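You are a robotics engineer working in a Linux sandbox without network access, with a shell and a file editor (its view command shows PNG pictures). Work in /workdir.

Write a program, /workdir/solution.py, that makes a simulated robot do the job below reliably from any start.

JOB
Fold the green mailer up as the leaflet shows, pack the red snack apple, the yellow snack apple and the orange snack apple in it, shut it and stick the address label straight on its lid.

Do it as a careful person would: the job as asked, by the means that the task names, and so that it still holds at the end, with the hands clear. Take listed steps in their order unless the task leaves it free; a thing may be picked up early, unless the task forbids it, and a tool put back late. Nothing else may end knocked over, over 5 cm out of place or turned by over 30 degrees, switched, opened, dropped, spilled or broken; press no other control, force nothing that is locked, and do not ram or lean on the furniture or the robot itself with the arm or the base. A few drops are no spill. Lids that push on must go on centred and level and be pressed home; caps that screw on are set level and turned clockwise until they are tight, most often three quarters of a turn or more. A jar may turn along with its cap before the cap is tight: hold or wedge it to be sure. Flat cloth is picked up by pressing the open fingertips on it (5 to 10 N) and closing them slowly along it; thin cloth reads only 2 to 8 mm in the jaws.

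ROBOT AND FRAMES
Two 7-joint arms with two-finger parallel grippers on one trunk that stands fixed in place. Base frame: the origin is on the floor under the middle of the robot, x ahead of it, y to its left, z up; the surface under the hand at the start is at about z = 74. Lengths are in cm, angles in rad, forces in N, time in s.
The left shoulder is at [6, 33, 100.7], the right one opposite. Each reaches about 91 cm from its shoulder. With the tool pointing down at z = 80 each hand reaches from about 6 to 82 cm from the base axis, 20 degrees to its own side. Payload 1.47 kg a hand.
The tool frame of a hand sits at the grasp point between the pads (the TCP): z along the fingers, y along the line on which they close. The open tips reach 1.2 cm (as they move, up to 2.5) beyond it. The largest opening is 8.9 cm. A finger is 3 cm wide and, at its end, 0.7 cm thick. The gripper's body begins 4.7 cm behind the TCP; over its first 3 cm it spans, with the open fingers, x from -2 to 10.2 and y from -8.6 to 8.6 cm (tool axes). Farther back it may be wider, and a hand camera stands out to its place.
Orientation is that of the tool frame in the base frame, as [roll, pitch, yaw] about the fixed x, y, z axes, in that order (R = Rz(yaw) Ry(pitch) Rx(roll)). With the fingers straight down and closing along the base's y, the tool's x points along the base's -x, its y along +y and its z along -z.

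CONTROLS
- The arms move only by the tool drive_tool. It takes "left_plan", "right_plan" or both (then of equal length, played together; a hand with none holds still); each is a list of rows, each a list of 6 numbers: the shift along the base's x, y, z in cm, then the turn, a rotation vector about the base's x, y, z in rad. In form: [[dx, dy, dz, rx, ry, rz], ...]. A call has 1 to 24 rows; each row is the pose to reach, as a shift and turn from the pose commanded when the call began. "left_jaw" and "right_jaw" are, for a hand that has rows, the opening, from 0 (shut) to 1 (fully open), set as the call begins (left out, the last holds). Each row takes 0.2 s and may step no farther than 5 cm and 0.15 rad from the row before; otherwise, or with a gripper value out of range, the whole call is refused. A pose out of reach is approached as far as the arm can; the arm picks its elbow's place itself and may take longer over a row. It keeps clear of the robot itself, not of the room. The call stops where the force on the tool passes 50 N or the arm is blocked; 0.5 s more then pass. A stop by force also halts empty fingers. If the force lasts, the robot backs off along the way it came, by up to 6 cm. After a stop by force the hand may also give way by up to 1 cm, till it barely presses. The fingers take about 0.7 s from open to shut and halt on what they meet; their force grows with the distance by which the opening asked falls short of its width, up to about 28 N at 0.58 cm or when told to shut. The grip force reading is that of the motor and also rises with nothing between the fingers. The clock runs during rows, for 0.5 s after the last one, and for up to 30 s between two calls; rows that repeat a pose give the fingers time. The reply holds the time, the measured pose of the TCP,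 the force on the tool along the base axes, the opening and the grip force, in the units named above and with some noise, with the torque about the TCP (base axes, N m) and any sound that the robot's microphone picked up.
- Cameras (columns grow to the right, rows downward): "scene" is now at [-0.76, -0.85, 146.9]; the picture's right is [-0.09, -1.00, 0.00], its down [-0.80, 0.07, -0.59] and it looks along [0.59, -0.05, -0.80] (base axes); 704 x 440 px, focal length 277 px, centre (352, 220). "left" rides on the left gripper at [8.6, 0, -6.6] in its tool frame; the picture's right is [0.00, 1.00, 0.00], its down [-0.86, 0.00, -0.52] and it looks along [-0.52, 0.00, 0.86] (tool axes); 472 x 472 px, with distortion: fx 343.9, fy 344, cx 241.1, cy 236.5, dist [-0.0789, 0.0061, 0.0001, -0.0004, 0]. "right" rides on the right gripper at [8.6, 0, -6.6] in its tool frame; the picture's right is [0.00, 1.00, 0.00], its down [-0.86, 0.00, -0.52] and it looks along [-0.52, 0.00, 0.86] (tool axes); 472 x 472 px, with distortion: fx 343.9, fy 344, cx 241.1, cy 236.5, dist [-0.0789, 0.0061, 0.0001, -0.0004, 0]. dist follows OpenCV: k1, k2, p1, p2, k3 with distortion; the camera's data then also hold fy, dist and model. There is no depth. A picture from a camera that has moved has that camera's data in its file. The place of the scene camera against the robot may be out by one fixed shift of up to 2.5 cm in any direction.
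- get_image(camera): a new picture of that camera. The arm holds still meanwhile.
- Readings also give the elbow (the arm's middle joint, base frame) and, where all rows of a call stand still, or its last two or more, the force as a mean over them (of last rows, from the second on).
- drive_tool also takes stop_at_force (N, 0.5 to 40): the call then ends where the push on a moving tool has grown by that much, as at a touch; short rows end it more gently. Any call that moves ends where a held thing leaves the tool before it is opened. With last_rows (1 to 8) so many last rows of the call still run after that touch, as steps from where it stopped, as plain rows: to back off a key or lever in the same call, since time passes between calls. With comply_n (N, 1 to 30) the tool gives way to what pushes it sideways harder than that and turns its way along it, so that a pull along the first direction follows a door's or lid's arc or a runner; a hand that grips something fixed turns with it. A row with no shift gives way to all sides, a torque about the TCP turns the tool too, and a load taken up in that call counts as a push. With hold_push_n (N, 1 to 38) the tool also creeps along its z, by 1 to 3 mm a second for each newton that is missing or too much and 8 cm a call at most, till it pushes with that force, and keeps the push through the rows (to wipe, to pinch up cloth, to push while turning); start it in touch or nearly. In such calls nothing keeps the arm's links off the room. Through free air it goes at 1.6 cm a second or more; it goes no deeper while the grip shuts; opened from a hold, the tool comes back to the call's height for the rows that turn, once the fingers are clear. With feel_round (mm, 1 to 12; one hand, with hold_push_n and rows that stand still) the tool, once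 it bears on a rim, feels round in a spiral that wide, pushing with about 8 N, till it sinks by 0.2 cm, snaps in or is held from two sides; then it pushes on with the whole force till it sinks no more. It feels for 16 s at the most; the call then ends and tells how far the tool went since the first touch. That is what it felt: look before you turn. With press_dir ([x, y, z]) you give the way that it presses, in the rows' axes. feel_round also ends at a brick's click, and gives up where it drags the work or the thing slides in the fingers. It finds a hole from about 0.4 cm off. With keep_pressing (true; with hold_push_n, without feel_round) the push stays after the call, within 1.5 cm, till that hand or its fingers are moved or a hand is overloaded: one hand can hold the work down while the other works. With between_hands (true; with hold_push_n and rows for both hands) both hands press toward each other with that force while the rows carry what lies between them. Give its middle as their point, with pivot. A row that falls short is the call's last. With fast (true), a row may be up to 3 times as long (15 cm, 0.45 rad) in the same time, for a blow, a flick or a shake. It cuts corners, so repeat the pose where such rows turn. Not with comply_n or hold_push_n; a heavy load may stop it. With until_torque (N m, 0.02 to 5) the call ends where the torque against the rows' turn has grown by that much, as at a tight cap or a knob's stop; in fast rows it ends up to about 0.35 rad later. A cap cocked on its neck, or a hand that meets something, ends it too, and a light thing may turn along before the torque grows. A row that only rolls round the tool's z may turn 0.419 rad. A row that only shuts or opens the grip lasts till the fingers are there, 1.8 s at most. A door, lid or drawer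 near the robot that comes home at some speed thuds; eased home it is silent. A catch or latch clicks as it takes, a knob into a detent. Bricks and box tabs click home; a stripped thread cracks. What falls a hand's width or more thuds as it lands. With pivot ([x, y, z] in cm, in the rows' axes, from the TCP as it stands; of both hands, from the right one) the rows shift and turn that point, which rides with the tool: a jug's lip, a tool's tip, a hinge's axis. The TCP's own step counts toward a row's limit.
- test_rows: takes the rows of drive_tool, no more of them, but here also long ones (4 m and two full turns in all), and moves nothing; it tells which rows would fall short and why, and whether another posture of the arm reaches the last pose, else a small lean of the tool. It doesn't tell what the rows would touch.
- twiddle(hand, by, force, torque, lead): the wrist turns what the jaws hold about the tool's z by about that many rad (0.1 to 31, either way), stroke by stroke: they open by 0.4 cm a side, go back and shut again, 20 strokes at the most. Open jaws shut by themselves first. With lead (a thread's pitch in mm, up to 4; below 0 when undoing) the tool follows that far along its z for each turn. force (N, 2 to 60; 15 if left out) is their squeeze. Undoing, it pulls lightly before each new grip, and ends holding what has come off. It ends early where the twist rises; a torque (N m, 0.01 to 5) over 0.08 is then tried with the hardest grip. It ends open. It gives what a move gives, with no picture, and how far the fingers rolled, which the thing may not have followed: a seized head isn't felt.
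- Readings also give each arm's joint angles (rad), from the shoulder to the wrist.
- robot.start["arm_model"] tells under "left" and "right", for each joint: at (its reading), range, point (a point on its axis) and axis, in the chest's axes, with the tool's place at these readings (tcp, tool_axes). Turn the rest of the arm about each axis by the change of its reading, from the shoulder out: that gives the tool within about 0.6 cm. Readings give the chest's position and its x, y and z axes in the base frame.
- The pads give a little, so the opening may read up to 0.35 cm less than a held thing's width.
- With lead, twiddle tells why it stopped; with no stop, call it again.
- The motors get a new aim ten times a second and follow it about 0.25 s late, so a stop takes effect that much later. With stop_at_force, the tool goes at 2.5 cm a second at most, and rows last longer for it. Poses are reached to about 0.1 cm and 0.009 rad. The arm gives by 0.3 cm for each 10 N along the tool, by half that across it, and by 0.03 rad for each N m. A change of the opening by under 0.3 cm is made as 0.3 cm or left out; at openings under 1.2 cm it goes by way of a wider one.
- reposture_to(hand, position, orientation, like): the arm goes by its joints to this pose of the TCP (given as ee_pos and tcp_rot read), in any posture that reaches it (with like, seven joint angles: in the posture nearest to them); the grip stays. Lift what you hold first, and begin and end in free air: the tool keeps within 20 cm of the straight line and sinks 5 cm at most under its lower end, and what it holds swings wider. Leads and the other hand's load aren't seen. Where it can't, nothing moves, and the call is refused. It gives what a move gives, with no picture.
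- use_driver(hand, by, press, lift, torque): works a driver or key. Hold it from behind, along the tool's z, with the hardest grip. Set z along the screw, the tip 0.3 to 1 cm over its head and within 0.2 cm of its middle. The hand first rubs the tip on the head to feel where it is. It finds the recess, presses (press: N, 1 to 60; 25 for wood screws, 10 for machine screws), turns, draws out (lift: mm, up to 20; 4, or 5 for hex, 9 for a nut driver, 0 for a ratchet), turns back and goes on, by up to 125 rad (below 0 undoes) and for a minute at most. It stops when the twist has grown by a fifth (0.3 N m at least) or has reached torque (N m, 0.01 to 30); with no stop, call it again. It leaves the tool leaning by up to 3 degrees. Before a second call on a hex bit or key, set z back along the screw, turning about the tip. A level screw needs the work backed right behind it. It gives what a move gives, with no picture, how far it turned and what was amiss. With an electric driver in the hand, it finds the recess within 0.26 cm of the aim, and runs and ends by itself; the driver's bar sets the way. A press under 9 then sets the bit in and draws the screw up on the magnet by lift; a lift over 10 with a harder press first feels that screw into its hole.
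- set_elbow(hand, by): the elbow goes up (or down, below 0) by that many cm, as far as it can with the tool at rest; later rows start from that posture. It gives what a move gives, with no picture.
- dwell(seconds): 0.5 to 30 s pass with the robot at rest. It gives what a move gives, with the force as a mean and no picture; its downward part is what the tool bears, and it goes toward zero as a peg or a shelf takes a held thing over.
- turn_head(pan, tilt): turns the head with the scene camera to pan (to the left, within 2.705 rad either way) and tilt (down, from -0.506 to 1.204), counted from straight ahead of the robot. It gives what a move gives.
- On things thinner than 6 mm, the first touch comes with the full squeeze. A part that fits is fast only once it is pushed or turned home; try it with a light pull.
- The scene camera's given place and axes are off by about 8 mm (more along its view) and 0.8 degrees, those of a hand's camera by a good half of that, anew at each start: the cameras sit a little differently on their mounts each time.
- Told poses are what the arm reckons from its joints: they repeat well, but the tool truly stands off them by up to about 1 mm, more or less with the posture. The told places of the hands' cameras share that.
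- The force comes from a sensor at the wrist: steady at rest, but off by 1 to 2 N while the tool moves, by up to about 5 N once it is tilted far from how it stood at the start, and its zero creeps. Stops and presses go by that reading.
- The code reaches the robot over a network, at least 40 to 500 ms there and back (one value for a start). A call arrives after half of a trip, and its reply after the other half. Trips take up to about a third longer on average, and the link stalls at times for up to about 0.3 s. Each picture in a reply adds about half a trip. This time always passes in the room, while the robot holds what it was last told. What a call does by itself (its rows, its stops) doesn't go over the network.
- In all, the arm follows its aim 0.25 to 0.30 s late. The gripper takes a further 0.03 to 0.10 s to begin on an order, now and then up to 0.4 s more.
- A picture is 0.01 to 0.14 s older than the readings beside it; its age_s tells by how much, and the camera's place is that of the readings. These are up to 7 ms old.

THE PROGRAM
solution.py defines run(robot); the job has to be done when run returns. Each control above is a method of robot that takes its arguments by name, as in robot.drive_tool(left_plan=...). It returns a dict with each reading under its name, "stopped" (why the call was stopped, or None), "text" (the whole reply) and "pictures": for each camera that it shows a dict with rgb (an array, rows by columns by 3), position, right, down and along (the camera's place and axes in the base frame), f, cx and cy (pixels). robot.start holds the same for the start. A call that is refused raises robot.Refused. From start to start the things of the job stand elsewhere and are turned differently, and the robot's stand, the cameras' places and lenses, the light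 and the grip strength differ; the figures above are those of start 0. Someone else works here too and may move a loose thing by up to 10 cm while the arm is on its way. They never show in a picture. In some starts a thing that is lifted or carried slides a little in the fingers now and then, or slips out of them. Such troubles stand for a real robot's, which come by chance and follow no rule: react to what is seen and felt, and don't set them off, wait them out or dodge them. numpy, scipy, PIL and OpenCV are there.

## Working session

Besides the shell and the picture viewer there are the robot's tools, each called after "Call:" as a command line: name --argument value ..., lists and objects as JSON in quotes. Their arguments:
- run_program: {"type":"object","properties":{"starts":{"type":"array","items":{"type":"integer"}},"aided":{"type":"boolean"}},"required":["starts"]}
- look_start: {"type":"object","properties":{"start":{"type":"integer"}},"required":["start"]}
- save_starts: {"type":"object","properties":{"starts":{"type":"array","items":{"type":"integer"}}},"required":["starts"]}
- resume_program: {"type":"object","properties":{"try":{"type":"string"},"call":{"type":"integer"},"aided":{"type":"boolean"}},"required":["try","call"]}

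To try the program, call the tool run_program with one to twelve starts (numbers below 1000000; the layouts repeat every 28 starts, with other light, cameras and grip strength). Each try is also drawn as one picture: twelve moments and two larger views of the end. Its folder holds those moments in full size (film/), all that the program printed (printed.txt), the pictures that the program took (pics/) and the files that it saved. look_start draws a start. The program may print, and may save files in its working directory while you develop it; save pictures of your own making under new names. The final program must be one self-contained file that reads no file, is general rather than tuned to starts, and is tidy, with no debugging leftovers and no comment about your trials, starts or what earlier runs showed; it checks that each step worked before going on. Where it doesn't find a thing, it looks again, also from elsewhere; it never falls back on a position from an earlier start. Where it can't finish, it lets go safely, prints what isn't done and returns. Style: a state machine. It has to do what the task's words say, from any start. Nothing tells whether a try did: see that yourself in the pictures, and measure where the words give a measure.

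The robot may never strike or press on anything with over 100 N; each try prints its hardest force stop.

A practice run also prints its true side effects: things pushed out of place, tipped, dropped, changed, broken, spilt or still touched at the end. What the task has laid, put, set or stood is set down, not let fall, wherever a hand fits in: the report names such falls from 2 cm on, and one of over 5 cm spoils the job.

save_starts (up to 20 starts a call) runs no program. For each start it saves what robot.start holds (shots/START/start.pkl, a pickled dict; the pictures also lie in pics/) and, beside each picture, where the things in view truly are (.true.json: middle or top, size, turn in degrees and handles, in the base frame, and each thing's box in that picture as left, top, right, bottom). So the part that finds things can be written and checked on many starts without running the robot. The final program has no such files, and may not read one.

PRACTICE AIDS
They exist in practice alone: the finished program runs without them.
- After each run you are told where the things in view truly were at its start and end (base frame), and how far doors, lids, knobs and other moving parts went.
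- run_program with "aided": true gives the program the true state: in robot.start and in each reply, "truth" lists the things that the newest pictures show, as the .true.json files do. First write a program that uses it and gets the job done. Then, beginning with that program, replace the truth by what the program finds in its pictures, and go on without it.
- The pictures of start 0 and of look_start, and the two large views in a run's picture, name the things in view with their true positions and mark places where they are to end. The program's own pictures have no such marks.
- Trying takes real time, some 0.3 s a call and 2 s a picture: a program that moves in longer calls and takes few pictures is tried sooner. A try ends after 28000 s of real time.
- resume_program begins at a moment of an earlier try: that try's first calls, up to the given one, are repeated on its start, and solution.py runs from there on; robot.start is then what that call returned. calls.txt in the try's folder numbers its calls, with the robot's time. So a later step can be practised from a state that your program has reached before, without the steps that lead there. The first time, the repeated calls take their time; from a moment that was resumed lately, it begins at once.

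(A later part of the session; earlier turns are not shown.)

Call:
run_program --starts '[47,51,43,29,37,55,28,31,38,42,40,74]' --aided true

```text
start 47: the program ran to its end; ended at 1047 s after 580 calls; force stops 0; side effects: none; picture: runs/053_start47/film.png
truly, at the start (base frame, cm): green mailer middle [57.8, -2.2, 74.1], turned -83.0 degrees; snack apple middle [47.4, -37.1, 76.5], turned -127.0 degrees; green mailer inside top [58.2, -2.2, 74.3], turned -83.0 degrees; snack apple middle [60.3, -39.8, 76.6], turned -105.0 degrees; snack apple middle [67.5, -23.2, 76.6], turned 178.0 degrees; address label middle [56.0, 33.3, 81.5], turned -73.0 degrees; green mailer right inner wall middle [60.4, -23.4, 74.1], turned to 0.0 degrees (shut 90.0, open 0.0); green mailer right front ear middle [50.2, -15.9, 74.1], turned to -0.0 degrees (shut 90.0, open 0.0); green mailer right wall top middle [59.9, -19.7, 74.1], turned to 0.0 degrees (shut 90.0, open 0.0); green mailer right outer wall middle [59.5, -15.9, 74.1], turned to -0.0 degrees (shut 90.0, open 0.0); green mailer left front ear middle [47.1, 9.2, 74.1], turned to -0.0 degrees (shut 90.0, open 0.0); green mailer front wall middle [48.5, -3.3, 74.1], turned to 0.0 degrees (shut 90.0, open 0.0); green mailer left outer wall middle [56.1, 11.5, 74.1], turned to -0.0 degrees (shut 90.0, open 0.0); green mailer left wall top middle [55.7, 15.3, 74.1], turned to 0.0 degrees (shut 90.0, open 0.0); green mailer right back ear middle [68.5, -13.6, 74.1], turned to 0.0 degrees (shut 90.0, open 0.0); green mailer left inner wall middle [55.2, 19.0, 74.1], turned to 0.0 degrees (shut 90.0, open 0.0)
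truly, at the end (base frame, cm): green mailer middle [50.5, -0.7, 74.1], turned -104.0 degrees; snack apple middle [52.9, 3.2, 76.8], turned -46.0 degrees; snack apple middle [51.0, -4.7, 76.9], turned -21.0 degrees; snack apple middle [48.1, 0.3, 76.9], turned -174.0 degrees; address label middle [56.0, 33.3, 81.5], turned -73.0 degrees; green mailer right lid wing middle [49.2, -9.7, 85.1], turned to 92.1 degrees (shut 90.0, open 0.0); label feeder middle [59.2, 34.3, 77.7], turned -73.0 degrees
truly, parts that move: green mailer right inner wall turns from 90 (shut) to 0 (open) degrees: 0 at the start, 0 to 109.2 on the way, 89.8 at the end; green mailer right front ear turns from 90 (shut) to 0 (open) degrees: -0 at the start, -78.8 to 172 on the way, 89.5 at the end; green mailer right wall top turns from 90 (shut) to 0 (open) degrees: 0 at the start, 0 to 99.6 on the way, 89.6 at the end; green mailer right outer wall turns from 90 (shut) to 0 (open) degrees: -0 at the start, -0 to 90.4 on the way, 89.6 at the end; green mailer left front ear turns from 90 (shut) to 0 (open) degrees: -0 at the start, -78.8 to 172 on the way, 89.5 at the end; green mailer front wall turns from 90 (shut) to 0 (open) degrees: 0 at the start, -3.7 to 161.8 on the way, 89.6 at the end; green mailer left outer wall turns from 90 (shut) to 0 (open) degrees: -0 at the start, -0 to 90.4 on the way, 89.6 at the end; green mailer left wall top turns from 90 (shut) to 0 (open) degrees: 0 at the start, 0 to 99.1 on the way, 85.9 at the end
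back wall: the blank has been moved
pack: an apple is not where it was
shut: the left arm cannot reach [65.  4. 89.]
shut: the left arm cannot reach [64.  4. 89.]
shut: the left arm cannot reach [64.  4. 89.]
shut: the left arm cannot reach [64.  4. 89.]
Not done: shut, peel, stick, smooth

start 51: the program ran to its end; ended at 1023 s after 597 calls; force stops 0; side effects: none; picture: runs/053_start51/film.png
truly, at the start (base frame, cm): green mailer middle [51.6, 2.5, 74.1], turned -115.0 degrees; snack apple middle [39.2, -26.7, 76.5], turned 68.0 degrees; green mailer inside top [51.9, 2.3, 74.3], turned -115.0 degrees; snack apple middle [66.5, -38.1, 76.6], turned -177.0 degrees; snack apple middle [49.9, -41.9, 76.6], turned 176.0 degrees; address label middle [61.7, 35.0, 81.5], turned -88.0 degrees; green mailer front wall middle [43.1, 6.4, 74.1], turned to 0.0 degrees (shut 90.0, open 0.0); green mailer left front ear middle [48.5, 17.8, 74.1], turned to -0.0 degrees (shut 90.0, open 0.0); green mailer left outer wall middle [57.4, 15.0, 74.1], turned to -0.0 degrees (shut 90.0, open 0.0); green mailer left wall top middle [58.9, 18.4, 74.1], turned to 0.0 degrees (shut 90.0, open 0.0); green mailer left inner wall middle [60.5, 21.8, 74.1], turned to 0.0 degrees (shut 90.0, open 0.0); green mailer right front ear middle [37.9, -5.1, 74.1], turned to -0.0 degrees (shut 90.0, open 0.0); green mailer back wall middle [60.1, -1.4, 74.1], turned to -0.0 degrees (shut 90.0, open 0.0); green mailer left back ear middle [65.2, 10.1, 74.1], turned to 0.0 degrees (shut 90.0, open 0.0); green mailer right inner wall middle [42.7, -16.9, 74.1], turned to 0.0 degrees (shut 90.0, open 0.0); green mailer right outer wall middle [45.8, -10.1, 74.1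], turned to -0.0 degrees (shut 90.0, open 0.0)
truly, at the end (base frame, cm): address label middle [50.0, -2.0, 81.0], turned -104.0 degrees
truly, parts that move: green mailer front wall turns from 90 (shut) to 0 (open) degrees: 0 at the start, -3.9 to 161.6 on the way, 89.4 at the end; green mailer left front ear turns from 90 (shut) to 0 (open) degrees: -0 at the start, -78.6 to 172 on the way, 89.5 at the end; green mailer left outer wall turns from 90 (shut) to 0 (open) degrees: -0 at the start, -0 to 90.4 on the way, 89.6 at the end; green mailer left wall top turns from 90 (shut) to 0 (open) degrees: 0 at the start, 0 to 99.5 on the way, 88.6 at the end; green mailer left inner wall turns from 90 (shut) to 0 (open) degrees: 0 at the start, 0 to 108.8 on the way, 90.8 at the end; green mailer right front ear turns from 90 (shut) to 0 (open) degrees: -0 at the start, -78.6 to 172 on the way, 89.5 at the end; green mailer back wall turns from 90 (shut) to 0 (open) degrees: -0 at the start, -0.7 to 121.9 on the way, 90.8 at the end; green mailer left back ear turns from 90 (shut) to 0 (open) degrees: 0 at the start, 0 to 172 on the way, 89.5 at the end
The mailer is folded, packed, shut and labelled.

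start 43: the program ran to its end; ended at 341 s after 191 calls; force stops 1, the hardest at 50 N; side effects: none; picture: runs/053_start43/film.png
truly, at the start (base frame, cm): green mailer middle [57.3, 5.6, 74.1], turned -107.0 degrees; snack apple middle [54.0, -25.6, 76.5], turned -129.0 degrees; green mailer inside top [57.6, 5.5, 74.3], turned -107.0 degrees; snack apple middle [74.8, -24.6, 76.6], turned -130.0 degrees; snack apple middle [82.1, -15.6, 76.6], turned -87.0 degrees; address label middle [59.8, 41.7, 81.5], turned -102.0 degrees; green mailer front wall middle [48.3, 8.4, 74.1], turned to 0.0 degrees (shut 90.0, open 0.0); green mailer left front ear middle [52.2, 20.4, 74.1], turned to -0.0 degrees (shut 90.0, open 0.0); green mailer right inner wall middle [51.0, -14.7, 74.1], turned to 0.0 degrees (shut 90.0, open 0.0); green mailer right wall top middle [52.1, -11.2, 74.1], turned to 0.0 degrees (shut 90.0, open 0.0); green mailer left outer wall middle [61.3, 18.8, 74.1], turned to -0.0 degrees (shut 90.0, open 0.0); green mailer right front ear middle [44.7, -3.7, 74.1], turned to -0.0 degrees (shut 90.0, open 0.0); green mailer right back ear middle [62.3, -9.2, 74.1], turned to 0.0 degrees (shut 90.0, open 0.0); green mailer right outer wall middle [53.2, -7.6, 74.1], turned to -0.0 degrees (shut 90.0, open 0.0); green mailer left wall top middle [62.4, 22.4, 74.1], turned to 0.0 degrees (shut 90.0, open 0.0); green mailer right lid wing middle [71.5, -11.1, 74.1], turned to 0.0 degrees (shut 90.0, open 0.0)
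truly, at the end (base frame, cm): green mailer middle [47.4, 11.7, 6.8], turned -25.0 degrees; snack apple middle [56.8, -36.5, 76.5], turned -143.0 degrees; snack apple middle [64.6, -32.5, 76.6], turned -137.0 degrees; snack apple middle [82.1, -15.6, 76.6], turned -87.0 degrees; address label middle [59.8, 41.7, 81.5], turned -102.0 degrees; label feeder middle [63.1, 41.0, 77.7], turned -102.0 degrees
truly, parts that move: green mailer front wall turns from 90 (shut) to 0 (open) degrees: 0 at the start, -4.2 to 161.6 on the way, 89.5 at the end; green mailer left front ear turns from 90 (shut) to 0 (open) degrees: -0 at the start, -78.8 to 0.2 on the way, -40.4 at the end; green mailer right inner wall turns from 90 (shut) to 0 (open) degrees: 0 at the start, 0 to 0 on the way, -0 at the end; green mailer right wall top turns from 90 (shut) to 0 (open) degrees: 0 at the start, 0 to 0 on the way, 0 at the end; green mailer left outer wall turns from 90 (shut) to 0 (open) degrees: -0 at the start, -0 to 0.3 on the way, 0.3 at the end; green mailer right front ear turns from 90 (shut) to 0 (open) degrees: -0 at the start, -78.8 to -0 on the way, -40.4 at the end; green mailer right back ear turns from 90 (shut) to 0 (open) degrees: 0 at the start, -17 to 0 on the way, -17 at the end; green mailer right outer wall turns from 90 (shut) to 0 (open) degrees: -0 at the start, -0 to 0.4 on the way, 0 at the end
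slide: the blank did not follow the fingers
right ears: the left arm fell short
right ears: the mailer does not look as expected
right ears: the mailer does not look as expected
right ears: the mailer does not look as expected
Not done: right ears, left ears, left flap, left latch, right flap, right latch, place, pack, right wing, left wing, tuck, crease, shut, peel, stick, smooth

start 29: the program ran to its end; ended at 1102 s after 606 calls; force stops 1, the hardest at 50 N; side effects: none; picture: runs/053_start29/film.png
truly, at the start (base frame, cm): green mailer middle [55.0, -10.7, 74.1], turned -100.0 degrees; snack apple middle [42.9, -32.6, 76.5], turned 164.0 degrees; green mailer inside top [55.4, -10.8, 74.3], turned -100.0 degrees; snack apple middle [57.2, -40.8, 76.6], turned 25.0 degrees; snack apple middle [78.2, -30.3, 76.6], turned 38.0 degrees; address label middle [62.0, 31.3, 81.5], turned -116.0 degrees; green mailer left front ear middle [48.2, 3.4, 74.1], turned to -0.0 degrees (shut 90.0, open 0.0); green mailer right inner wall middle [51.2, -31.7, 74.1], turned to 0.0 degrees (shut 90.0, open 0.0); green mailer right wall top middle [51.9, -28.0, 74.1], turned to 0.0 degrees (shut 90.0, open 0.0); green mailer left wall top middle [58.1, 6.6, 74.1], turned to 0.0 degrees (shut 90.0, open 0.0); green mailer left inner wall middle [58.8, 10.3, 74.1], turned to 0.0 degrees (shut 90.0, open 0.0); green mailer right outer wall middle [52.5, -24.3, 74.1], turned to -0.0 degrees (shut 90.0, open 0.0); green mailer left outer wall middle [57.5, 2.9, 74.1], turned to -0.0 degrees (shut 90.0, open 0.0); green mailer right front ear middle [43.7, -21.5, 74.1], turned to -0.0 degrees (shut 90.0, open 0.0); green mailer right back ear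 middle [61.8, -24.8, 74.1], turned to 0.0 degrees (shut 90.0, open 0.0); green mailer front wall middle [45.8, -9.0, 74.1], turned to 0.0 degrees (shut 90.0, open 0.0)
truly, at the end (base frame, cm): address label middle [50.4, -2.4, 81.0], turned -108.0 degrees
truly, parts that move: green mailer left front ear turns from 90 (shut) to 0 (open) degrees: -0 at the start, -78.8 to 172 on the way, 89.5 at the end; green mailer right inner wall turns from 90 (shut) to 0 (open) degrees: 0 at the start, -0.1 to 109 on the way, 89.3 at the end; green mailer right wall top turns from 90 (shut) to 0 (open) degrees: 0 at the start, -0.1 to 99.6 on the way, 90.1 at the end; green mailer left wall top turns from 90 (shut) to 0 (open) degrees: 0 at the start, -0.1 to 99.4 on the way, 89 at the end; green mailer left inner wall turns from 90 (shut) to 0 (open) degrees: 0 at the start, -0.1 to 109.4 on the way, 90.4 at the end; green mailer right outer wall turns from 90 (shut) to 0 (open) degrees: -0 at the start, -0 to 90.4 on the way, 89.6 at the end; green mailer left outer wall turns from 90 (shut) to 0 (open) degrees: -0 at the start, -0 to 90.4 on the way, 89.6 at the end; green mailer right front ear turns from 90 (shut) to 0 (open) degrees: -0 at the start, -78.8 to 172 on the way, 89.5 at the end
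front wall: stopped in row 7 (right hand): the force on the tool passed its limit at 50 N (the readings are from after the stop); the commanded pose is now the measured one
The mailer is folded, packed, shut and labelled.

start 37: the program ran to its end; ended at 310 s after 175 calls; force stops 0; side effects: apple mailer on the floor; picture: runs/053_start37/film.png
truly, at the start (base frame, cm): green mailer middle [54.5, 8.8, 74.1], turned -102.0 degrees; snack apple middle [47.5, -33.2, 76.5], turned 149.0 degrees; green mailer inside top [54.9, 8.7, 74.3], turned -102.0 degrees; snack apple middle [63.2, -27.5, 76.6], turned -23.0 degrees; snack apple middle [69.9, -16.4, 76.6], turned -100.0 degrees; address label middle [60.2, 43.2, 81.5], turned -122.0 degrees; green mailer left front ear middle [48.2, 23.1, 74.1], turned to -0.0 degrees (shut 90.0, open 0.0); green mailer left outer wall middle [57.5, 22.2, 74.1], turned to -0.0 degrees (shut 90.0, open 0.0); green mailer left wall top middle [58.3, 25.9, 74.1], turned to 0.0 degrees (shut 90.0, open 0.0); green mailer front wall middle [45.4, 10.8, 74.1], turned to 0.0 degrees (shut 90.0, open 0.0); green mailer left inner wall middle [59.1, 29.6, 74.1], turned to 0.0 degrees (shut 90.0, open 0.0); green mailer left back ear middle [66.2, 19.1, 74.1], turned to 0.0 degrees (shut 90.0, open 0.0); green mailer back wall middle [63.6, 6.8, 74.1], turned to -0.0 degrees (shut 90.0, open 0.0); label feeder middle [63.0, 41.5, 77.7], turned -122.0 degrees; green mailer right front ear middle [42.8, -1.6, 74.1], turned to -0.0 degrees (shut 90.0, open 0.0); green mailer right outer wall middle [51.5, -4.7, 74.1], turned to -0.0 degrees (shut 90.0, open 0.0)
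truly, at the end (base frame, cm): snack apple middle [47.5, -33.2, 76.5], turned 149.0 degrees; snack apple middle [66.5, -28.8, 76.6], turned -24.0 degrees; snack apple middle [64.8, -36.7, 76.6], turned -118.0 degrees; address label middle [60.2, 43.2, 81.5], turned -122.0 degrees; label feeder middle [63.0, 41.5, 77.7], turned -122.0 degrees
truly, parts that move: green mailer left front ear turns from 90 (shut) to 0 (open) degrees: -0 at the start, -78.8 to 0.1 on the way, -41 at the end; green mailer left outer wall turns from 90 (shut) to 0 (open) degrees: -0 at the start, -0.3 to 0.4 on the way, -0.3 at the end; green mailer left wall top turns from 90 (shut) to 0 (open) degrees: 0 at the start, -0.1 to 0 on the way, -0.1 at the end; green mailer front wall turns from 90 (shut) to 0 (open) degrees: 0 at the start, -3.7 to 161.7 on the way, 89.9 at the end; green mailer left inner wall turns from 90 (shut) to 0 (open) degrees: 0 at the start, -0.1 to 0 on the way, -0.1 at the end; green mailer left back ear turns from 90 (shut) to 0 (open) degrees: 0 at the start, 0 to 0 on the way, -0 at the end; green mailer back wall turns from 90 (shut) to 0 (open) degrees: -0 at the start, -10.7 to 121.8 on the way, -10.7 at the end; green mailer right front ear turns from 90 (shut) to 0 (open) degrees: -0 at the start, -78.8 to -0 on the way, -41 at the end
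right ears: the left arm fell short
right ears: the mailer does not look as expected
right ears: the mailer does not look as expected
right ears: the mailer does not look as expected
Not done: right ears, left ears, left flap, left latch, right flap, right latch, place, pack, right wing, left wing, tuck, crease, shut, peel, stick, smooth

start 55: the program ran to its end; ended at 1008 s after 557 calls; force stops 0; side effects: none; picture: runs/053_start55/film.png
truly, at the start (base frame, cm): green mailer middle [55.3, -3.5, 74.1], turned -82.0 degrees; snack apple middle [44.8, -29.6, 76.5], turned -144.0 degrees; green mailer inside top [55.7, -3.4, 74.3], turned -82.0 degrees; snack apple middle [55.2, -37.3, 76.6], turned 132.0 degrees; snack apple middle [67.3, -28.5, 76.6], turned 68.0 degrees; address label middle [61.0, 36.3, 81.5], turned -95.0 degrees; green mailer left front ear middle [44.4, 7.7, 74.1], turned to -0.0 degrees (shut 90.0, open 0.0); green mailer left wall top middle [52.8, 13.9, 74.1], turned to 0.0 degrees (shut 90.0, open 0.0); green mailer left outer wall middle [53.3, 10.2, 74.1], turned to -0.0 degrees (shut 90.0, open 0.0); green mailer right front ear middle [48.0, -17.3, 74.1], turned to -0.0 degrees (shut 90.0, open 0.0); green mailer left inner wall middle [52.2, 17.6, 74.1], turned to 0.0 degrees (shut 90.0, open 0.0); green mailer front wall middle [46.1, -4.8, 74.1], turned to 0.0 degrees (shut 90.0, open 0.0); green mailer right inner wall middle [58.3, -24.6, 74.1], turned to 0.0 degrees (shut 90.0, open 0.0); green mailer right wall top middle [57.8, -20.9, 74.1], turned to 0.0 degrees (shut 90.0, open 0.0); green mailer right outer wall middle [57.3, -17.1, 74.1], turned to -0.0 degrees (shut 90.0, open 0.0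); green mailer left back ear middle [62.6, 10.4, 74.1], turned to 0.0 degrees (shut 90.0, open 0.0)
truly, at the end (base frame, cm): address label middle [48.0, -9.3, 81.0], turned -103.0 degrees; green mailer right wall top middle [46.1, -17.2, 81.1], turned to 88.0 degrees (shut 90.0, open 0.0); green mailer right outer wall middle [46.0, -17.5, 77.6], turned to 89.6 degrees (shut 90.0, open 0.0); green mailer right lid wing middle [46.4, -16.4, 78.2], turned to 91.6 degrees (shut 90.0, open 0.0); green mailer right inner wall middle [46.2, -16.8, 77.7], turned to 91.4 degrees (shut 90.0, open 0.0)
truly, parts that move: green mailer left front ear turns from 90 (shut) to 0 (open) degrees: -0 at the start, -78.8 to 172 on the way, 89.5 at the end; green mailer left wall top turns from 90 (shut) to 0 (open) degrees: 0 at the start, 0 to 99.2 on the way, 87.6 at the end; green mailer left outer wall turns from 90 (shut) to 0 (open) degrees: -0 at the start, -0 to 90.5 on the way, 89.6 at the end; green mailer right front ear turns from 90 (shut) to 0 (open) degrees: -0 at the start, -78.8 to 172 on the way, 89.5 at the end; green mailer left inner wall turns from 90 (shut) to 0 (open) degrees: 0 at the start, 0 to 109 on the way, 91.8 at the end; green mailer front wall turns from 90 (shut) to 0 (open) degrees: 0 at the start, -3.7 to 161.7 on the way, 89.4 at the end; green mailer right inner wall turns from 90 (shut) to 0 (open) degrees: 0 at the start, 0 to 109.2 on the way, 91.4 at the end; green mailer right wall top turns from 90 (shut) to 0 (open) degrees: 0 at the start, 0 to 99.5 on the way, 88 at the end
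The mailer is folded, packed, shut and labelled.

start 28: the program ran to its end; ended at 940 s after 564 calls; force stops 0; side effects: none; picture: runs/053_start28/film.png
truly, at the start (base frame, cm): green mailer middle [45.1, -10.2, 74.1], turned -107.0 degrees; snack apple middle [42.8, -41.4, 76.5], turned -7.0 degrees; green mailer inside top [45.4, -10.4, 74.3], turned -107.0 degrees; snack apple middle [51.9, -41.7, 76.6], turned 180.0 degrees; snack apple middle [63.5, -30.9, 76.6], turned 178.0 degrees; address label middle [57.5, 27.6, 81.5], turned -112.0 degrees; green mailer right inner wall middle [38.7, -30.6, 74.1], turned to 0.0 degrees (shut 90.0, open 0.0); green mailer right wall top middle [39.8, -27.0, 74.1], turned to 0.0 degrees (shut 90.0, open 0.0); green mailer right back ear middle [50.1, -25.0, 74.1], turned to 0.0 degrees (shut 90.0, open 0.0); green mailer right outer wall middle [40.9, -23.4, 74.1], turned to -0.0 degrees (shut 90.0, open 0.0); green mailer left outer wall middle [49.2, 2.9, 74.1], turned to -0.0 degrees (shut 90.0, open 0.0); green mailer left front ear middle [40.0, 4.6, 74.1], turned to -0.0 degrees (shut 90.0, open 0.0); green mailer left wall top middle [50.3, 6.5, 74.1], turned to 0.0 degrees (shut 90.0, open 0.0); green mailer right lid wing middle [59.3, -27.0, 74.1], turned to 0.0 degrees (shut 90.0, open 0.0); green mailer left back ear middle [57.6, -0.9, 74.1], turned to 0.0 degrees (shut 90.0, open 0.0); green mailer left inner wall middle [51.4, 10.1, 74.1], turned to 0.0 degrees (shut 90.0, open 0.0)
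truly, at the end (base frame, cm): address label middle [47.5, -9.2, 81.0], turned -98.0 degrees; green mailer right wall top middle [46.2, -17.6, 81.1], turned to 84.3 degrees (shut 90.0, open 0.0); green mailer right outer wall middle [46.1, -18.0, 77.6], turned to 89.6 degrees (shut 90.0, open 0.0); green mailer right lid wing middle [46.5, -16.6, 78.3], turned to 95.0 degrees (shut 90.0, open 0.0); green mailer right inner wall middle [46.3, -17.3, 77.7], turned to 95.1 degrees (shut 90.0, open 0.0)
truly, parts that move: green mailer right inner wall turns from 90 (shut) to 0 (open) degrees: 0 at the start, 0 to 109.1 on the way, 95.1 at the end; green mailer right wall top turns from 90 (shut) to 0 (open) degrees: 0 at the start, 0 to 99.6 on the way, 84.3 at the end; green mailer right back ear turns from 90 (shut) to 0 (open) degrees: 0 at the start, 0 to 172 on the way, 89.5 at the end; green mailer right outer wall turns from 90 (shut) to 0 (open) degrees: -0 at the start, -0 to 90.4 on the way, 89.6 at the end; green mailer left outer wall turns from 90 (shut) to 0 (open) degrees: -0 at the start, -0 to 90.4 on the way, 89.6 at the end; green mailer left front ear turns from 90 (shut) to 0 (open) degrees: -0 at the start, -78.8 to 172 on the way, 89.5 at the end; green mailer left wall top turns from 90 (shut) to 0 (open) degrees: 0 at the start, 0 to 99.4 on the way, 86.7 at the end; green mailer right lid wing turns from 90 (shut) to 0 (open) degrees: 0 at the start, -3.3 to 172 on the way, 95 at the end
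The label is not quite straight or not quite in its place.
The mailer is folded, packed, shut and labelled.

start 31: the program ran to its end; ended at 1268 s after 578 calls; force stops 0; side effects: none; picture: runs/053_start31/film.png
truly, at the start (base frame, cm): green mailer middle [59.0, -9.3, 74.1], turned 42.0 degrees; snack apple middle [55.5, -49.3, 76.5], turned 77.0 degrees; green mailer inside top [58.7, -9.0, 74.3], turned 42.0 degrees; snack apple middle [48.0, -28.7, 76.6], turned -61.0 degrees; snack apple middle [55.7, -41.2, 76.6], turned 178.0 degrees; address label middle [47.7, 31.8, 81.5], turned -108.0 degrees; green mailer lid middle [46.4, 4.4, 74.1], turned to -0.0 degrees (shut 90.0, open 0.0); green mailer tuck flap middle [40.5, 10.9, 74.1], turned to -0.0 degrees (shut 90.0, open 0.0); green mailer back wall middle [52.6, -2.4, 74.1], turned to -0.0 degrees (shut 90.0, open 0.0); green mailer right lid wing middle [55.1, 12.3, 74.1], turned to 0.0 degrees (shut 90.0, open 0.0); green mailer left lid wing middle [37.8, -3.6, 74.1], turned to 0.0 degrees (shut 90.0, open 0.0); green mailer right back ear middle [62.1, 6.0, 74.1], turned to 0.0 degrees (shut 90.0, open 0.0); green mailer left back ear middle [43.4, -11.0, 74.1], turned to 0.0 degrees (shut 90.0, open 0.0); green mailer left inner wall middle [43.2, -23.7, 74.1], turned to 0.0 degrees (shut 90.0, open 0.0); label feeder middle [50.8, 30.8, 77.7], turned -108.0 degrees; green mailer left wall top middle [46.0, -21.2, 74.1], turned to 0.0 degrees (shut 90.0, open 0.0)
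truly, at the end (base frame, cm): address label middle [48.5, -9.9, 81.0], turned -100.0 degrees; green mailer right wall top middle [46.9, -18.1, 81.1], turned to 89.1 degrees (shut 90.0, open 0.0); label feeder middle [50.9, 30.6, 77.7], turned -108.0 degrees; green mailer right outer wall middle [46.8, -18.5, 77.6], turned to 89.6 degrees (shut 90.0, open 0.0); green mailer right lid wing middle [47.2, -17.2, 78.3], turned to 94.1 degrees (shut 90.0, open 0.0); green mailer right inner wall middle [47.0, -17.8, 77.7], turned to 90.3 degrees (shut 90.0, open 0.0)
truly, parts that move: green mailer lid turns from 90 (shut) to 0 (open) degrees: -0 at the start, -1.6 to 91.5 on the way, 91.5 at the end; green mailer tuck flap turns from 90 (shut) to 0 (open) degrees: -0 at the start, -0 to 112.3 on the way, 88.1 at the end; green mailer back wall turns from 90 (shut) to 0 (open) degrees: -0 at the start, -0.7 to 121.8 on the way, 90.8 at the end; green mailer right lid wing turns from 90 (shut) to 0 (open) degrees: 0 at the start, -2.9 to 172 on the way, 94.1 at the end; green mailer left lid wing turns from 90 (shut) to 0 (open) degrees: 0 at the start, -2.1 to 172 on the way, 95.1 at the end; green mailer right back ear turns from 90 (shut) to 0 (open) degrees: 0 at the start, 0 to 172 on the way, 89.5 at the end; green mailer left back ear turns from 90 (shut) to 0 (open) degrees: 0 at the start, 0 to 172 on the way, 89.5 at the end; green mailer left inner wall turns from 90 (shut) to 0 (open) degrees: 0 at the start, 0 to 108.6 on the way, 92.2 at the end
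The mailer is folded, packed, shut and labelled.

start 38: the program ran to its end; ended at 988 s after 589 calls; force stops 0; side effects: none; picture: runs/053_start38/film.png
truly, at the start (base frame, cm): green mailer middle [69.5, -5.5, 74.1], turned 62.0 degrees; snack apple middle [49.8, -27.0, 76.5], turned 2.0 degrees; green mailer inside top [69.1, -5.3, 74.3], turned 62.0 degrees; snack apple middle [44.2, -12.8, 76.6], turned 127.0 degrees; snack apple middle [61.6, -42.1, 76.6], turned -170.0 degrees; address label middle [48.1, 32.6, 81.5], turned -81.0 degrees; green mailer tuck flap middle [45.2, 7.3, 74.1], turned to -0.0 degrees (shut 90.0, open 0.0); green mailer lid middle [53.1, 3.2, 74.1], turned to -0.0 degrees (shut 90.0, open 0.0); green mailer right lid wing middle [58.5, 13.6, 74.1], turned to 0.0 degrees (shut 90.0, open 0.0); green mailer left inner wall middle [59.5, -24.3, 74.1], turned to 0.0 degrees (shut 90.0, open 0.0); green mailer left lid wing middle [47.6, -7.2, 74.1], turned to 0.0 degrees (shut 90.0, open 0.0); green mailer left wall top middle [61.3, -21.0, 74.1], turned to 0.0 degrees (shut 90.0, open 0.0); green mailer left back ear middle [55.4, -12.3, 74.1], turned to 0.0 degrees (shut 90.0, open 0.0); green mailer back wall middle [61.2, -1.1, 74.1], turned to -0.0 degrees (shut 90.0, open 0.0); green mailer left outer wall middle [63.0, -17.7, 74.1], turned to -0.0 degrees (shut 90.0, open 0.0); green mailer right back ear middle [67.2, 10.0, 74.1], turned to 0.0 degrees (shut 90.0, open 0.0)
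truly, at the end (base frame, cm): address label middle [47.7, -9.4, 81.0], turned -99.0 degrees; label feeder middle [51.3, 33.1, 77.7], turned -81.0 degrees; green mailer right wall top middle [46.3, -17.7, 81.1], turned to 81.2 degrees (shut 90.0, open 0.0); green mailer right outer wall middle [46.2, -18.0, 77.6], turned to 89.7 degrees (shut 90.0, open 0.0); green mailer right lid wing middle [46.6, -16.7, 78.2], turned to 93.6 degrees (shut 90.0, open 0.0); green mailer right inner wall middle [46.3, -17.3, 77.8], turned to 98.1 degrees (shut 90.0, open 0.0)
truly, parts that move: green mailer tuck flap turns from 90 (shut) to 0 (open) degrees: -0 at the start, -0 to 111.5 on the way, 88.1 at the end; green mailer lid turns from 90 (shut) to 0 (open) degrees: -0 at the start, -1.6 to 91.5 on the way, 91.5 at the end; green mailer right lid wing turns from 90 (shut) to 0 (open) degrees: 0 at the start, -2.3 to 172 on the way, 93.6 at the end; green mailer left inner wall turns from 90 (shut) to 0 (open) degrees: 0 at the start, 0 to 109.4 on the way, 93 at the end; green mailer left lid wing turns from 90 (shut) to 0 (open) degrees: 0 at the start, -1.9 to 172 on the way, 92.2 at the end; green mailer left wall top turns from 90 (shut) to 0 (open) degrees: 0 at the start, 0 to 98.9 on the way, 86.4 at the end; green mailer left back ear turns from 90 (shut) to 0 (open) degrees: 0 at the start, 0 to 172 on the way, 89.5 at the end; green mailer back wall turns from 90 (shut) to 0 (open) degrees: -0 at the start, -0.6 to 121.7 on the way, 90.8 at the end
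The mailer is folded, packed, shut and labelled.

start 42: the program ran to its end; ended at 1003 s after 560 calls; force stops 0; side effects: none; picture: runs/053_start42/film.png
truly, at the start (base frame, cm): green mailer middle [50.5, -9.0, 74.1], turned -92.0 degrees; snack apple middle [48.9, -54.8, 76.5], turned 156.0 degrees; green mailer inside top [50.9, -9.0, 74.3], turned -92.0 degrees; snack apple middle [50.7, -44.3, 76.6], turned 49.0 degrees; snack apple middle [61.1, -47.5, 76.6], turned -100.0 degrees; address label middle [48.4, 23.8, 81.5], turned -77.0 degrees; green mailer front wall middle [41.2, -8.7, 74.1], turned to 0.0 degrees (shut 90.0, open 0.0); green mailer left front ear middle [41.7, 3.9, 74.1], turned to -0.0 degrees (shut 90.0, open 0.0); green mailer right inner wall middle [49.7, -30.3, 74.1], turned to 0.0 degrees (shut 90.0, open 0.0); green mailer right wall top middle [49.8, -26.6, 74.1], turned to 0.0 degrees (shut 90.0, open 0.0); green mailer right front ear middle [40.8, -21.3, 74.1], turned to -0.0 degrees (shut 90.0, open 0.0); green mailer left outer wall middle [51.0, 4.8, 74.1], turned to -0.0 degrees (shut 90.0, open 0.0); green mailer right outer wall middle [50.0, -22.8, 74.1], turned to -0.0 degrees (shut 90.0, open 0.0); green mailer left wall top middle [51.1, 8.5, 74.1], turned to 0.0 degrees (shut 90.0, open 0.0); green mailer left inner wall middle [51.3, 12.3, 74.1], turned to 0.0 degrees (shut 90.0, open 0.0); green mailer right back ear middle [59.2, -22.0, 74.1], turned to 0.0 degrees (shut 90.0, open 0.0)
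truly, at the end (base frame, cm): address label middle [45.7, -19.4, 81.0], turned -103.0 degrees; green mailer right wall top middle [43.8, -27.4, 81.1], turned to 88.8 degrees (shut 90.0, open 0.0); green mailer right lid wing middle [44.2, -26.6, 78.2], turned to 91.6 degrees (shut 90.0, open 0.0); green mailer right front ear middle [40.6, -26.7, 77.5], turned to 89.5 degrees (shut 90.0, open 0.0); green mailer right outer wall middle [43.8, -27.8, 77.6], turned to 89.6 degrees (shut 90.0, open 0.0); green mailer right inner wall middle [43.9, -27.1, 77.7], turned to 90.6 degrees (shut 90.0, open 0.0); green mailer lid middle [46.1, -17.7, 80.8], turned to 91.5 degrees (shut 90.0, open 0.0); label feeder middle [51.6, 24.5, 77.7], turned -76.0 degrees; green mailer front wall middle [40.2, -16.4, 77.6], turned to 89.4 degrees (shut 90.0, open 0.0); green mailer tuck flap middle [40.5, -16.4, 77.5], turned to 88.1 degrees (shut 90.0, open 0.0); green mailer back wall middle [51.7, -18.9, 77.6], turned to 90.8 degrees (shut 90.0, open 0.0)
truly, parts that move: green mailer front wall turns from 90 (shut) to 0 (open) degrees: 0 at the start, -4.2 to 161.8 on the way, 89.4 at the end; green mailer left front ear turns from 90 (shut) to 0 (open) degrees: -0 at the start, -78.8 to 172 on the way, 89.5 at the end; green mailer right inner wall turns from 90 (shut) to 0 (open) degrees: 0 at the start, -0.1 to 109.4 on the way, 90.6 at the end; green mailer right wall top turns from 90 (shut) to 0 (open) degrees: 0 at the start, 0 to 99.6 on the way, 88.8 at the end; green mailer right front ear turns from 90 (shut) to 0 (open) degrees: -0 at the start, -78.8 to 172 on the way, 89.5 at the end; green mailer left outer wall turns from 90 (shut) to 0 (open) degrees: -0 at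 the start, -0 to 90.4 on the way, 89.6 at the end; green mailer right outer wall turns from 90 (shut) to 0 (open) degrees: -0 at the start, -0 to 90.4 on the way, 89.6 at the end; green mailer left wall top turns from 90 (shut) to 0 (open) degrees: 0 at the start, 0 to 99.4 on the way, 85.4 at the end
shut: the left arm cannot reach [ 60. -13.  89.]
The mailer is folded, packed, shut and labelled.

start 40: the program ran to its end; ended at 1223 s after 582 calls; force stops 0; side effects: none; picture: runs/053_start40/film.png
truly, at the start (base frame, cm): green mailer middle [56.6, -8.4, 74.1], turned -105.0 degrees; snack apple middle [46.3, -42.3, 76.5], turned 24.0 degrees; green mailer inside top [57.0, -8.5, 74.3], turned -105.0 degrees; snack apple middle [63.0, -45.3, 76.6], turned 156.0 degrees; snack apple middle [37.6, -35.2, 76.6], turned -30.0 degrees; address label middle [65.0, 24.4, 81.5], turned -65.0 degrees; green mailer left front ear middle [50.9, 6.2, 74.1], turned to -0.0 degrees (shut 90.0, open 0.0); green mailer front wall middle [47.6, -6.0, 74.1], turned to 0.0 degrees (shut 90.0, open 0.0); green mailer right inner wall middle [51.1, -29.0, 74.1], turned to 0.0 degrees (shut 90.0, open 0.0); green mailer right front ear middle [44.4, -18.2, 74.1], turned to -0.0 degrees (shut 90.0, open 0.0); green mailer right wall top middle [52.1, -25.4, 74.1], turned to 0.0 degrees (shut 90.0, open 0.0); green mailer right outer wall middle [53.1, -21.7, 74.1], turned to -0.0 degrees (shut 90.0, open 0.0); green mailer left outer wall middle [60.1, 5.0, 74.1], turned to -0.0 degrees (shut 90.0, open 0.0); green mailer left wall top middle [61.1, 8.7, 74.1], turned to 0.0 degrees (shut 90.0, open 0.0); green mailer left inner wall middle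 [62.0, 12.3, 74.1], turned to 0.0 degrees (shut 90.0, open 0.0); green mailer right back ear middle [62.3, -22.9, 74.1], turned to 0.0 degrees (shut 90.0, open 0.0)
truly, at the end (base frame, cm): address label middle [48.0, -9.4, 81.0], turned -102.0 degrees; green mailer right wall top middle [46.2, -17.4, 81.1], turned to 86.7 degrees (shut 90.0, open 0.0); green mailer right outer wall middle [46.2, -17.7, 77.6], turned to 89.6 degrees (shut 90.0, open 0.0); green mailer right front ear middle [43.0, -16.7, 77.5], turned to 89.5 degrees (shut 90.0, open 0.0); green mailer right lid wing middle [46.6, -16.5, 78.2], turned to 93.0 degrees (shut 90.0, open 0.0); green mailer right inner wall middle [46.3, -17.0, 77.7], turned to 92.7 degrees (shut 90.0, open 0.0)
truly, parts that move: green mailer left front ear turns from 90 (shut) to 0 (open) degrees: -0 at the start, -78.7 to 172 on the way, 89.5 at the end; green mailer front wall turns from 90 (shut) to 0 (open) degrees: 0 at the start, -4 to 161.6 on the way, 89.4 at the end; green mailer right inner wall turns from 90 (shut) to 0 (open) degrees: 0 at the start, 0 to 110.4 on the way, 92.7 at the end; green mailer right front ear turns from 90 (shut) to 0 (open) degrees: -0 at the start, -78.7 to 172 on the way, 89.5 at the end; green mailer right wall top turns from 90 (shut) to 0 (open) degrees: 0 at the start, 0 to 99.5 on the way, 86.7 at the end; green mailer right outer wall turns from 90 (shut) to 0 (open) degrees: -0 at the start, -0 to 90.4 on the way, 89.6 at the end; green mailer left outer wall turns from 90 (shut) to 0 (open) degrees: -0 at the start, -0 to 90.5 on the way, 89.6 at the end; green mailer left wall top turns from 90 (shut) to 0 (open) degrees: 0 at the start, 0 to 99.3 on the way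, 85.4 at the end
slide: the blank did not follow the fingers
The mailer is folded, packed, shut and labelled.

start 74: the program ran to its end; ended at 281 s after 141 calls; force stops 0; side effects: none; picture: runs/053_start74/film.png
truly, at the start (base frame, cm): green mailer middle [70.0, -12.4, 74.1], turned 82.0 degrees; snack apple middle [37.7, -45.4, 76.5], turned 63.0 degrees; green mailer inside top [69.6, -12.4, 74.3], turned 82.0 degrees; snack apple middle [54.8, -51.9, 76.6], turned -42.0 degrees; snack apple middle [52.5, -40.2, 76.6], turned 176.0 degrees; address label middle [41.8, 11.5, 81.5], turned -102.0 degrees; label feeder middle [45.0, 10.8, 77.7], turned -102.0 degrees; green mailer right lid wing middle [53.3, 1.9, 74.1], turned to 0.0 degrees (shut 90.0, open 0.0); green mailer tuck flap middle [42.9, -8.5, 74.1], turned to -0.0 degrees (shut 90.0, open 0.0); green mailer lid middle [51.7, -9.8, 74.1], turned to -0.0 degrees (shut 90.0, open 0.0); green mailer right back ear middle [62.7, 1.4, 74.1], turned to 0.0 degrees (shut 90.0, open 0.0); green mailer back wall middle [60.8, -11.1, 74.1], turned to -0.0 degrees (shut 90.0, open 0.0); green mailer right outer wall middle [72.0, 1.2, 74.1], turned to -0.0 degrees (shut 90.0, open 0.0); green mailer right wall top middle [72.5, 5.0, 74.1], turned to 0.0 degrees (shut 90.0, open 0.0); green mailer left lid wing middle [50.0, -21.4, 74.1], turned to 0.0 degrees (shut 90.0, open 0.0); green mailer right inner wall middle [73.1, 8.7, 74.1], turned to 0.0 degrees (shut 90.0, open 0.0)
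truly, at the end (base frame, cm): green mailer middle [41.1, -17.4, 74.2], turned -162.0 degrees; snack apple middle [38.9, -57.4, 76.5], turned 47.0 degrees; green mailer inside top [41.2, -17.8, 74.3], turned -162.0 degrees; snack apple middle [55.0, -57.2, 76.6], turned -47.0 degrees; snack apple middle [47.1, -59.5, 76.6], turned 92.0 degrees; address label middle [41.8, 11.5, 81.5], turned -102.0 degrees; green mailer front wall middle [38.2, -8.6, 74.2], turned to 0.1 degrees (shut 90.0, open 0.0); green mailer left front ear middle [50.2, -4.7, 74.2], turned to 0.0 degrees (shut 90.0, open 0.0); label feeder middle [45.0, 10.8, 77.7], turned -102.0 degrees; green mailer left outer wall middle [54.2, -13.1, 74.2], turned to 0.0 degrees (shut 90.0, open 0.0); green mailer left wall top middle [57.8, -11.9, 74.2], turned to 0.0 degrees (shut 90.0, open 0.0); green mailer right front ear middle [26.2, -12.6, 74.2], turned to 0.1 degrees (shut 90.0, open 0.0); green mailer left inner wall middle [61.4, -10.8, 74.2], turned to 0.0 degrees (shut 90.0, open 0.0); green mailer back wall middle [44.0, -26.3, 74.2], turned to -0.2 degrees (shut 90.0, open 0.0); green mailer right outer wall middle [28.0, -21.7, 74.1], turned to -1.0 degrees (shut 90.0, open 0.0); green mailer right wall top middle [24.4, -22.9, 74.0], turned to -0.0 degrees (shut 90.0, open 0.0)
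truly, parts that move: green mailer right lid wing turns from 90 (shut) to 0 (open) degrees: 0 at the start, -0.1 to 0 on the way, -0 at the end; green mailer tuck flap turns from 90 (shut) to 0 (open) degrees: -0 at the start, -0 to -0 on the way, 0 at the end; green mailer lid turns from 90 (shut) to 0 (open) degrees: -0 at the start, -0 to 0.2 on the way, 0.1 at the end; green mailer right back ear turns from 90 (shut) to 0 (open) degrees: 0 at the start, 0 to 0.1 on the way, 0.1 at the end; green mailer back wall turns from 90 (shut) to 0 (open) degrees: -0 at the start, -0.2 to -0 on the way, -0.2 at the end; green mailer right outer wall turns from 90 (shut) to 0 (open) degrees: -0 at the start, -1 to -0 on the way, -1 at the end; green mailer right wall top turns from 90 (shut) to 0 (open) degrees: 0 at the start, 0 to 0 on the way, -0 at the end; green mailer left lid wing turns from 90 (shut) to 0 (open) degrees: 0 at the start, -0.1 to 0.1 on the way, 0.1 at the end
slide: the left arm fell short
slide: the left arm fell short
slide: the right arm fell short
slide: the mailer does not look as expected
Not done: slide, back wall, front wall, right ears, left ears, left flap, left latch, right flap, right latch, place, pack, right wing, left wing, tuck, crease, shut, peel, stick, smooth
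```

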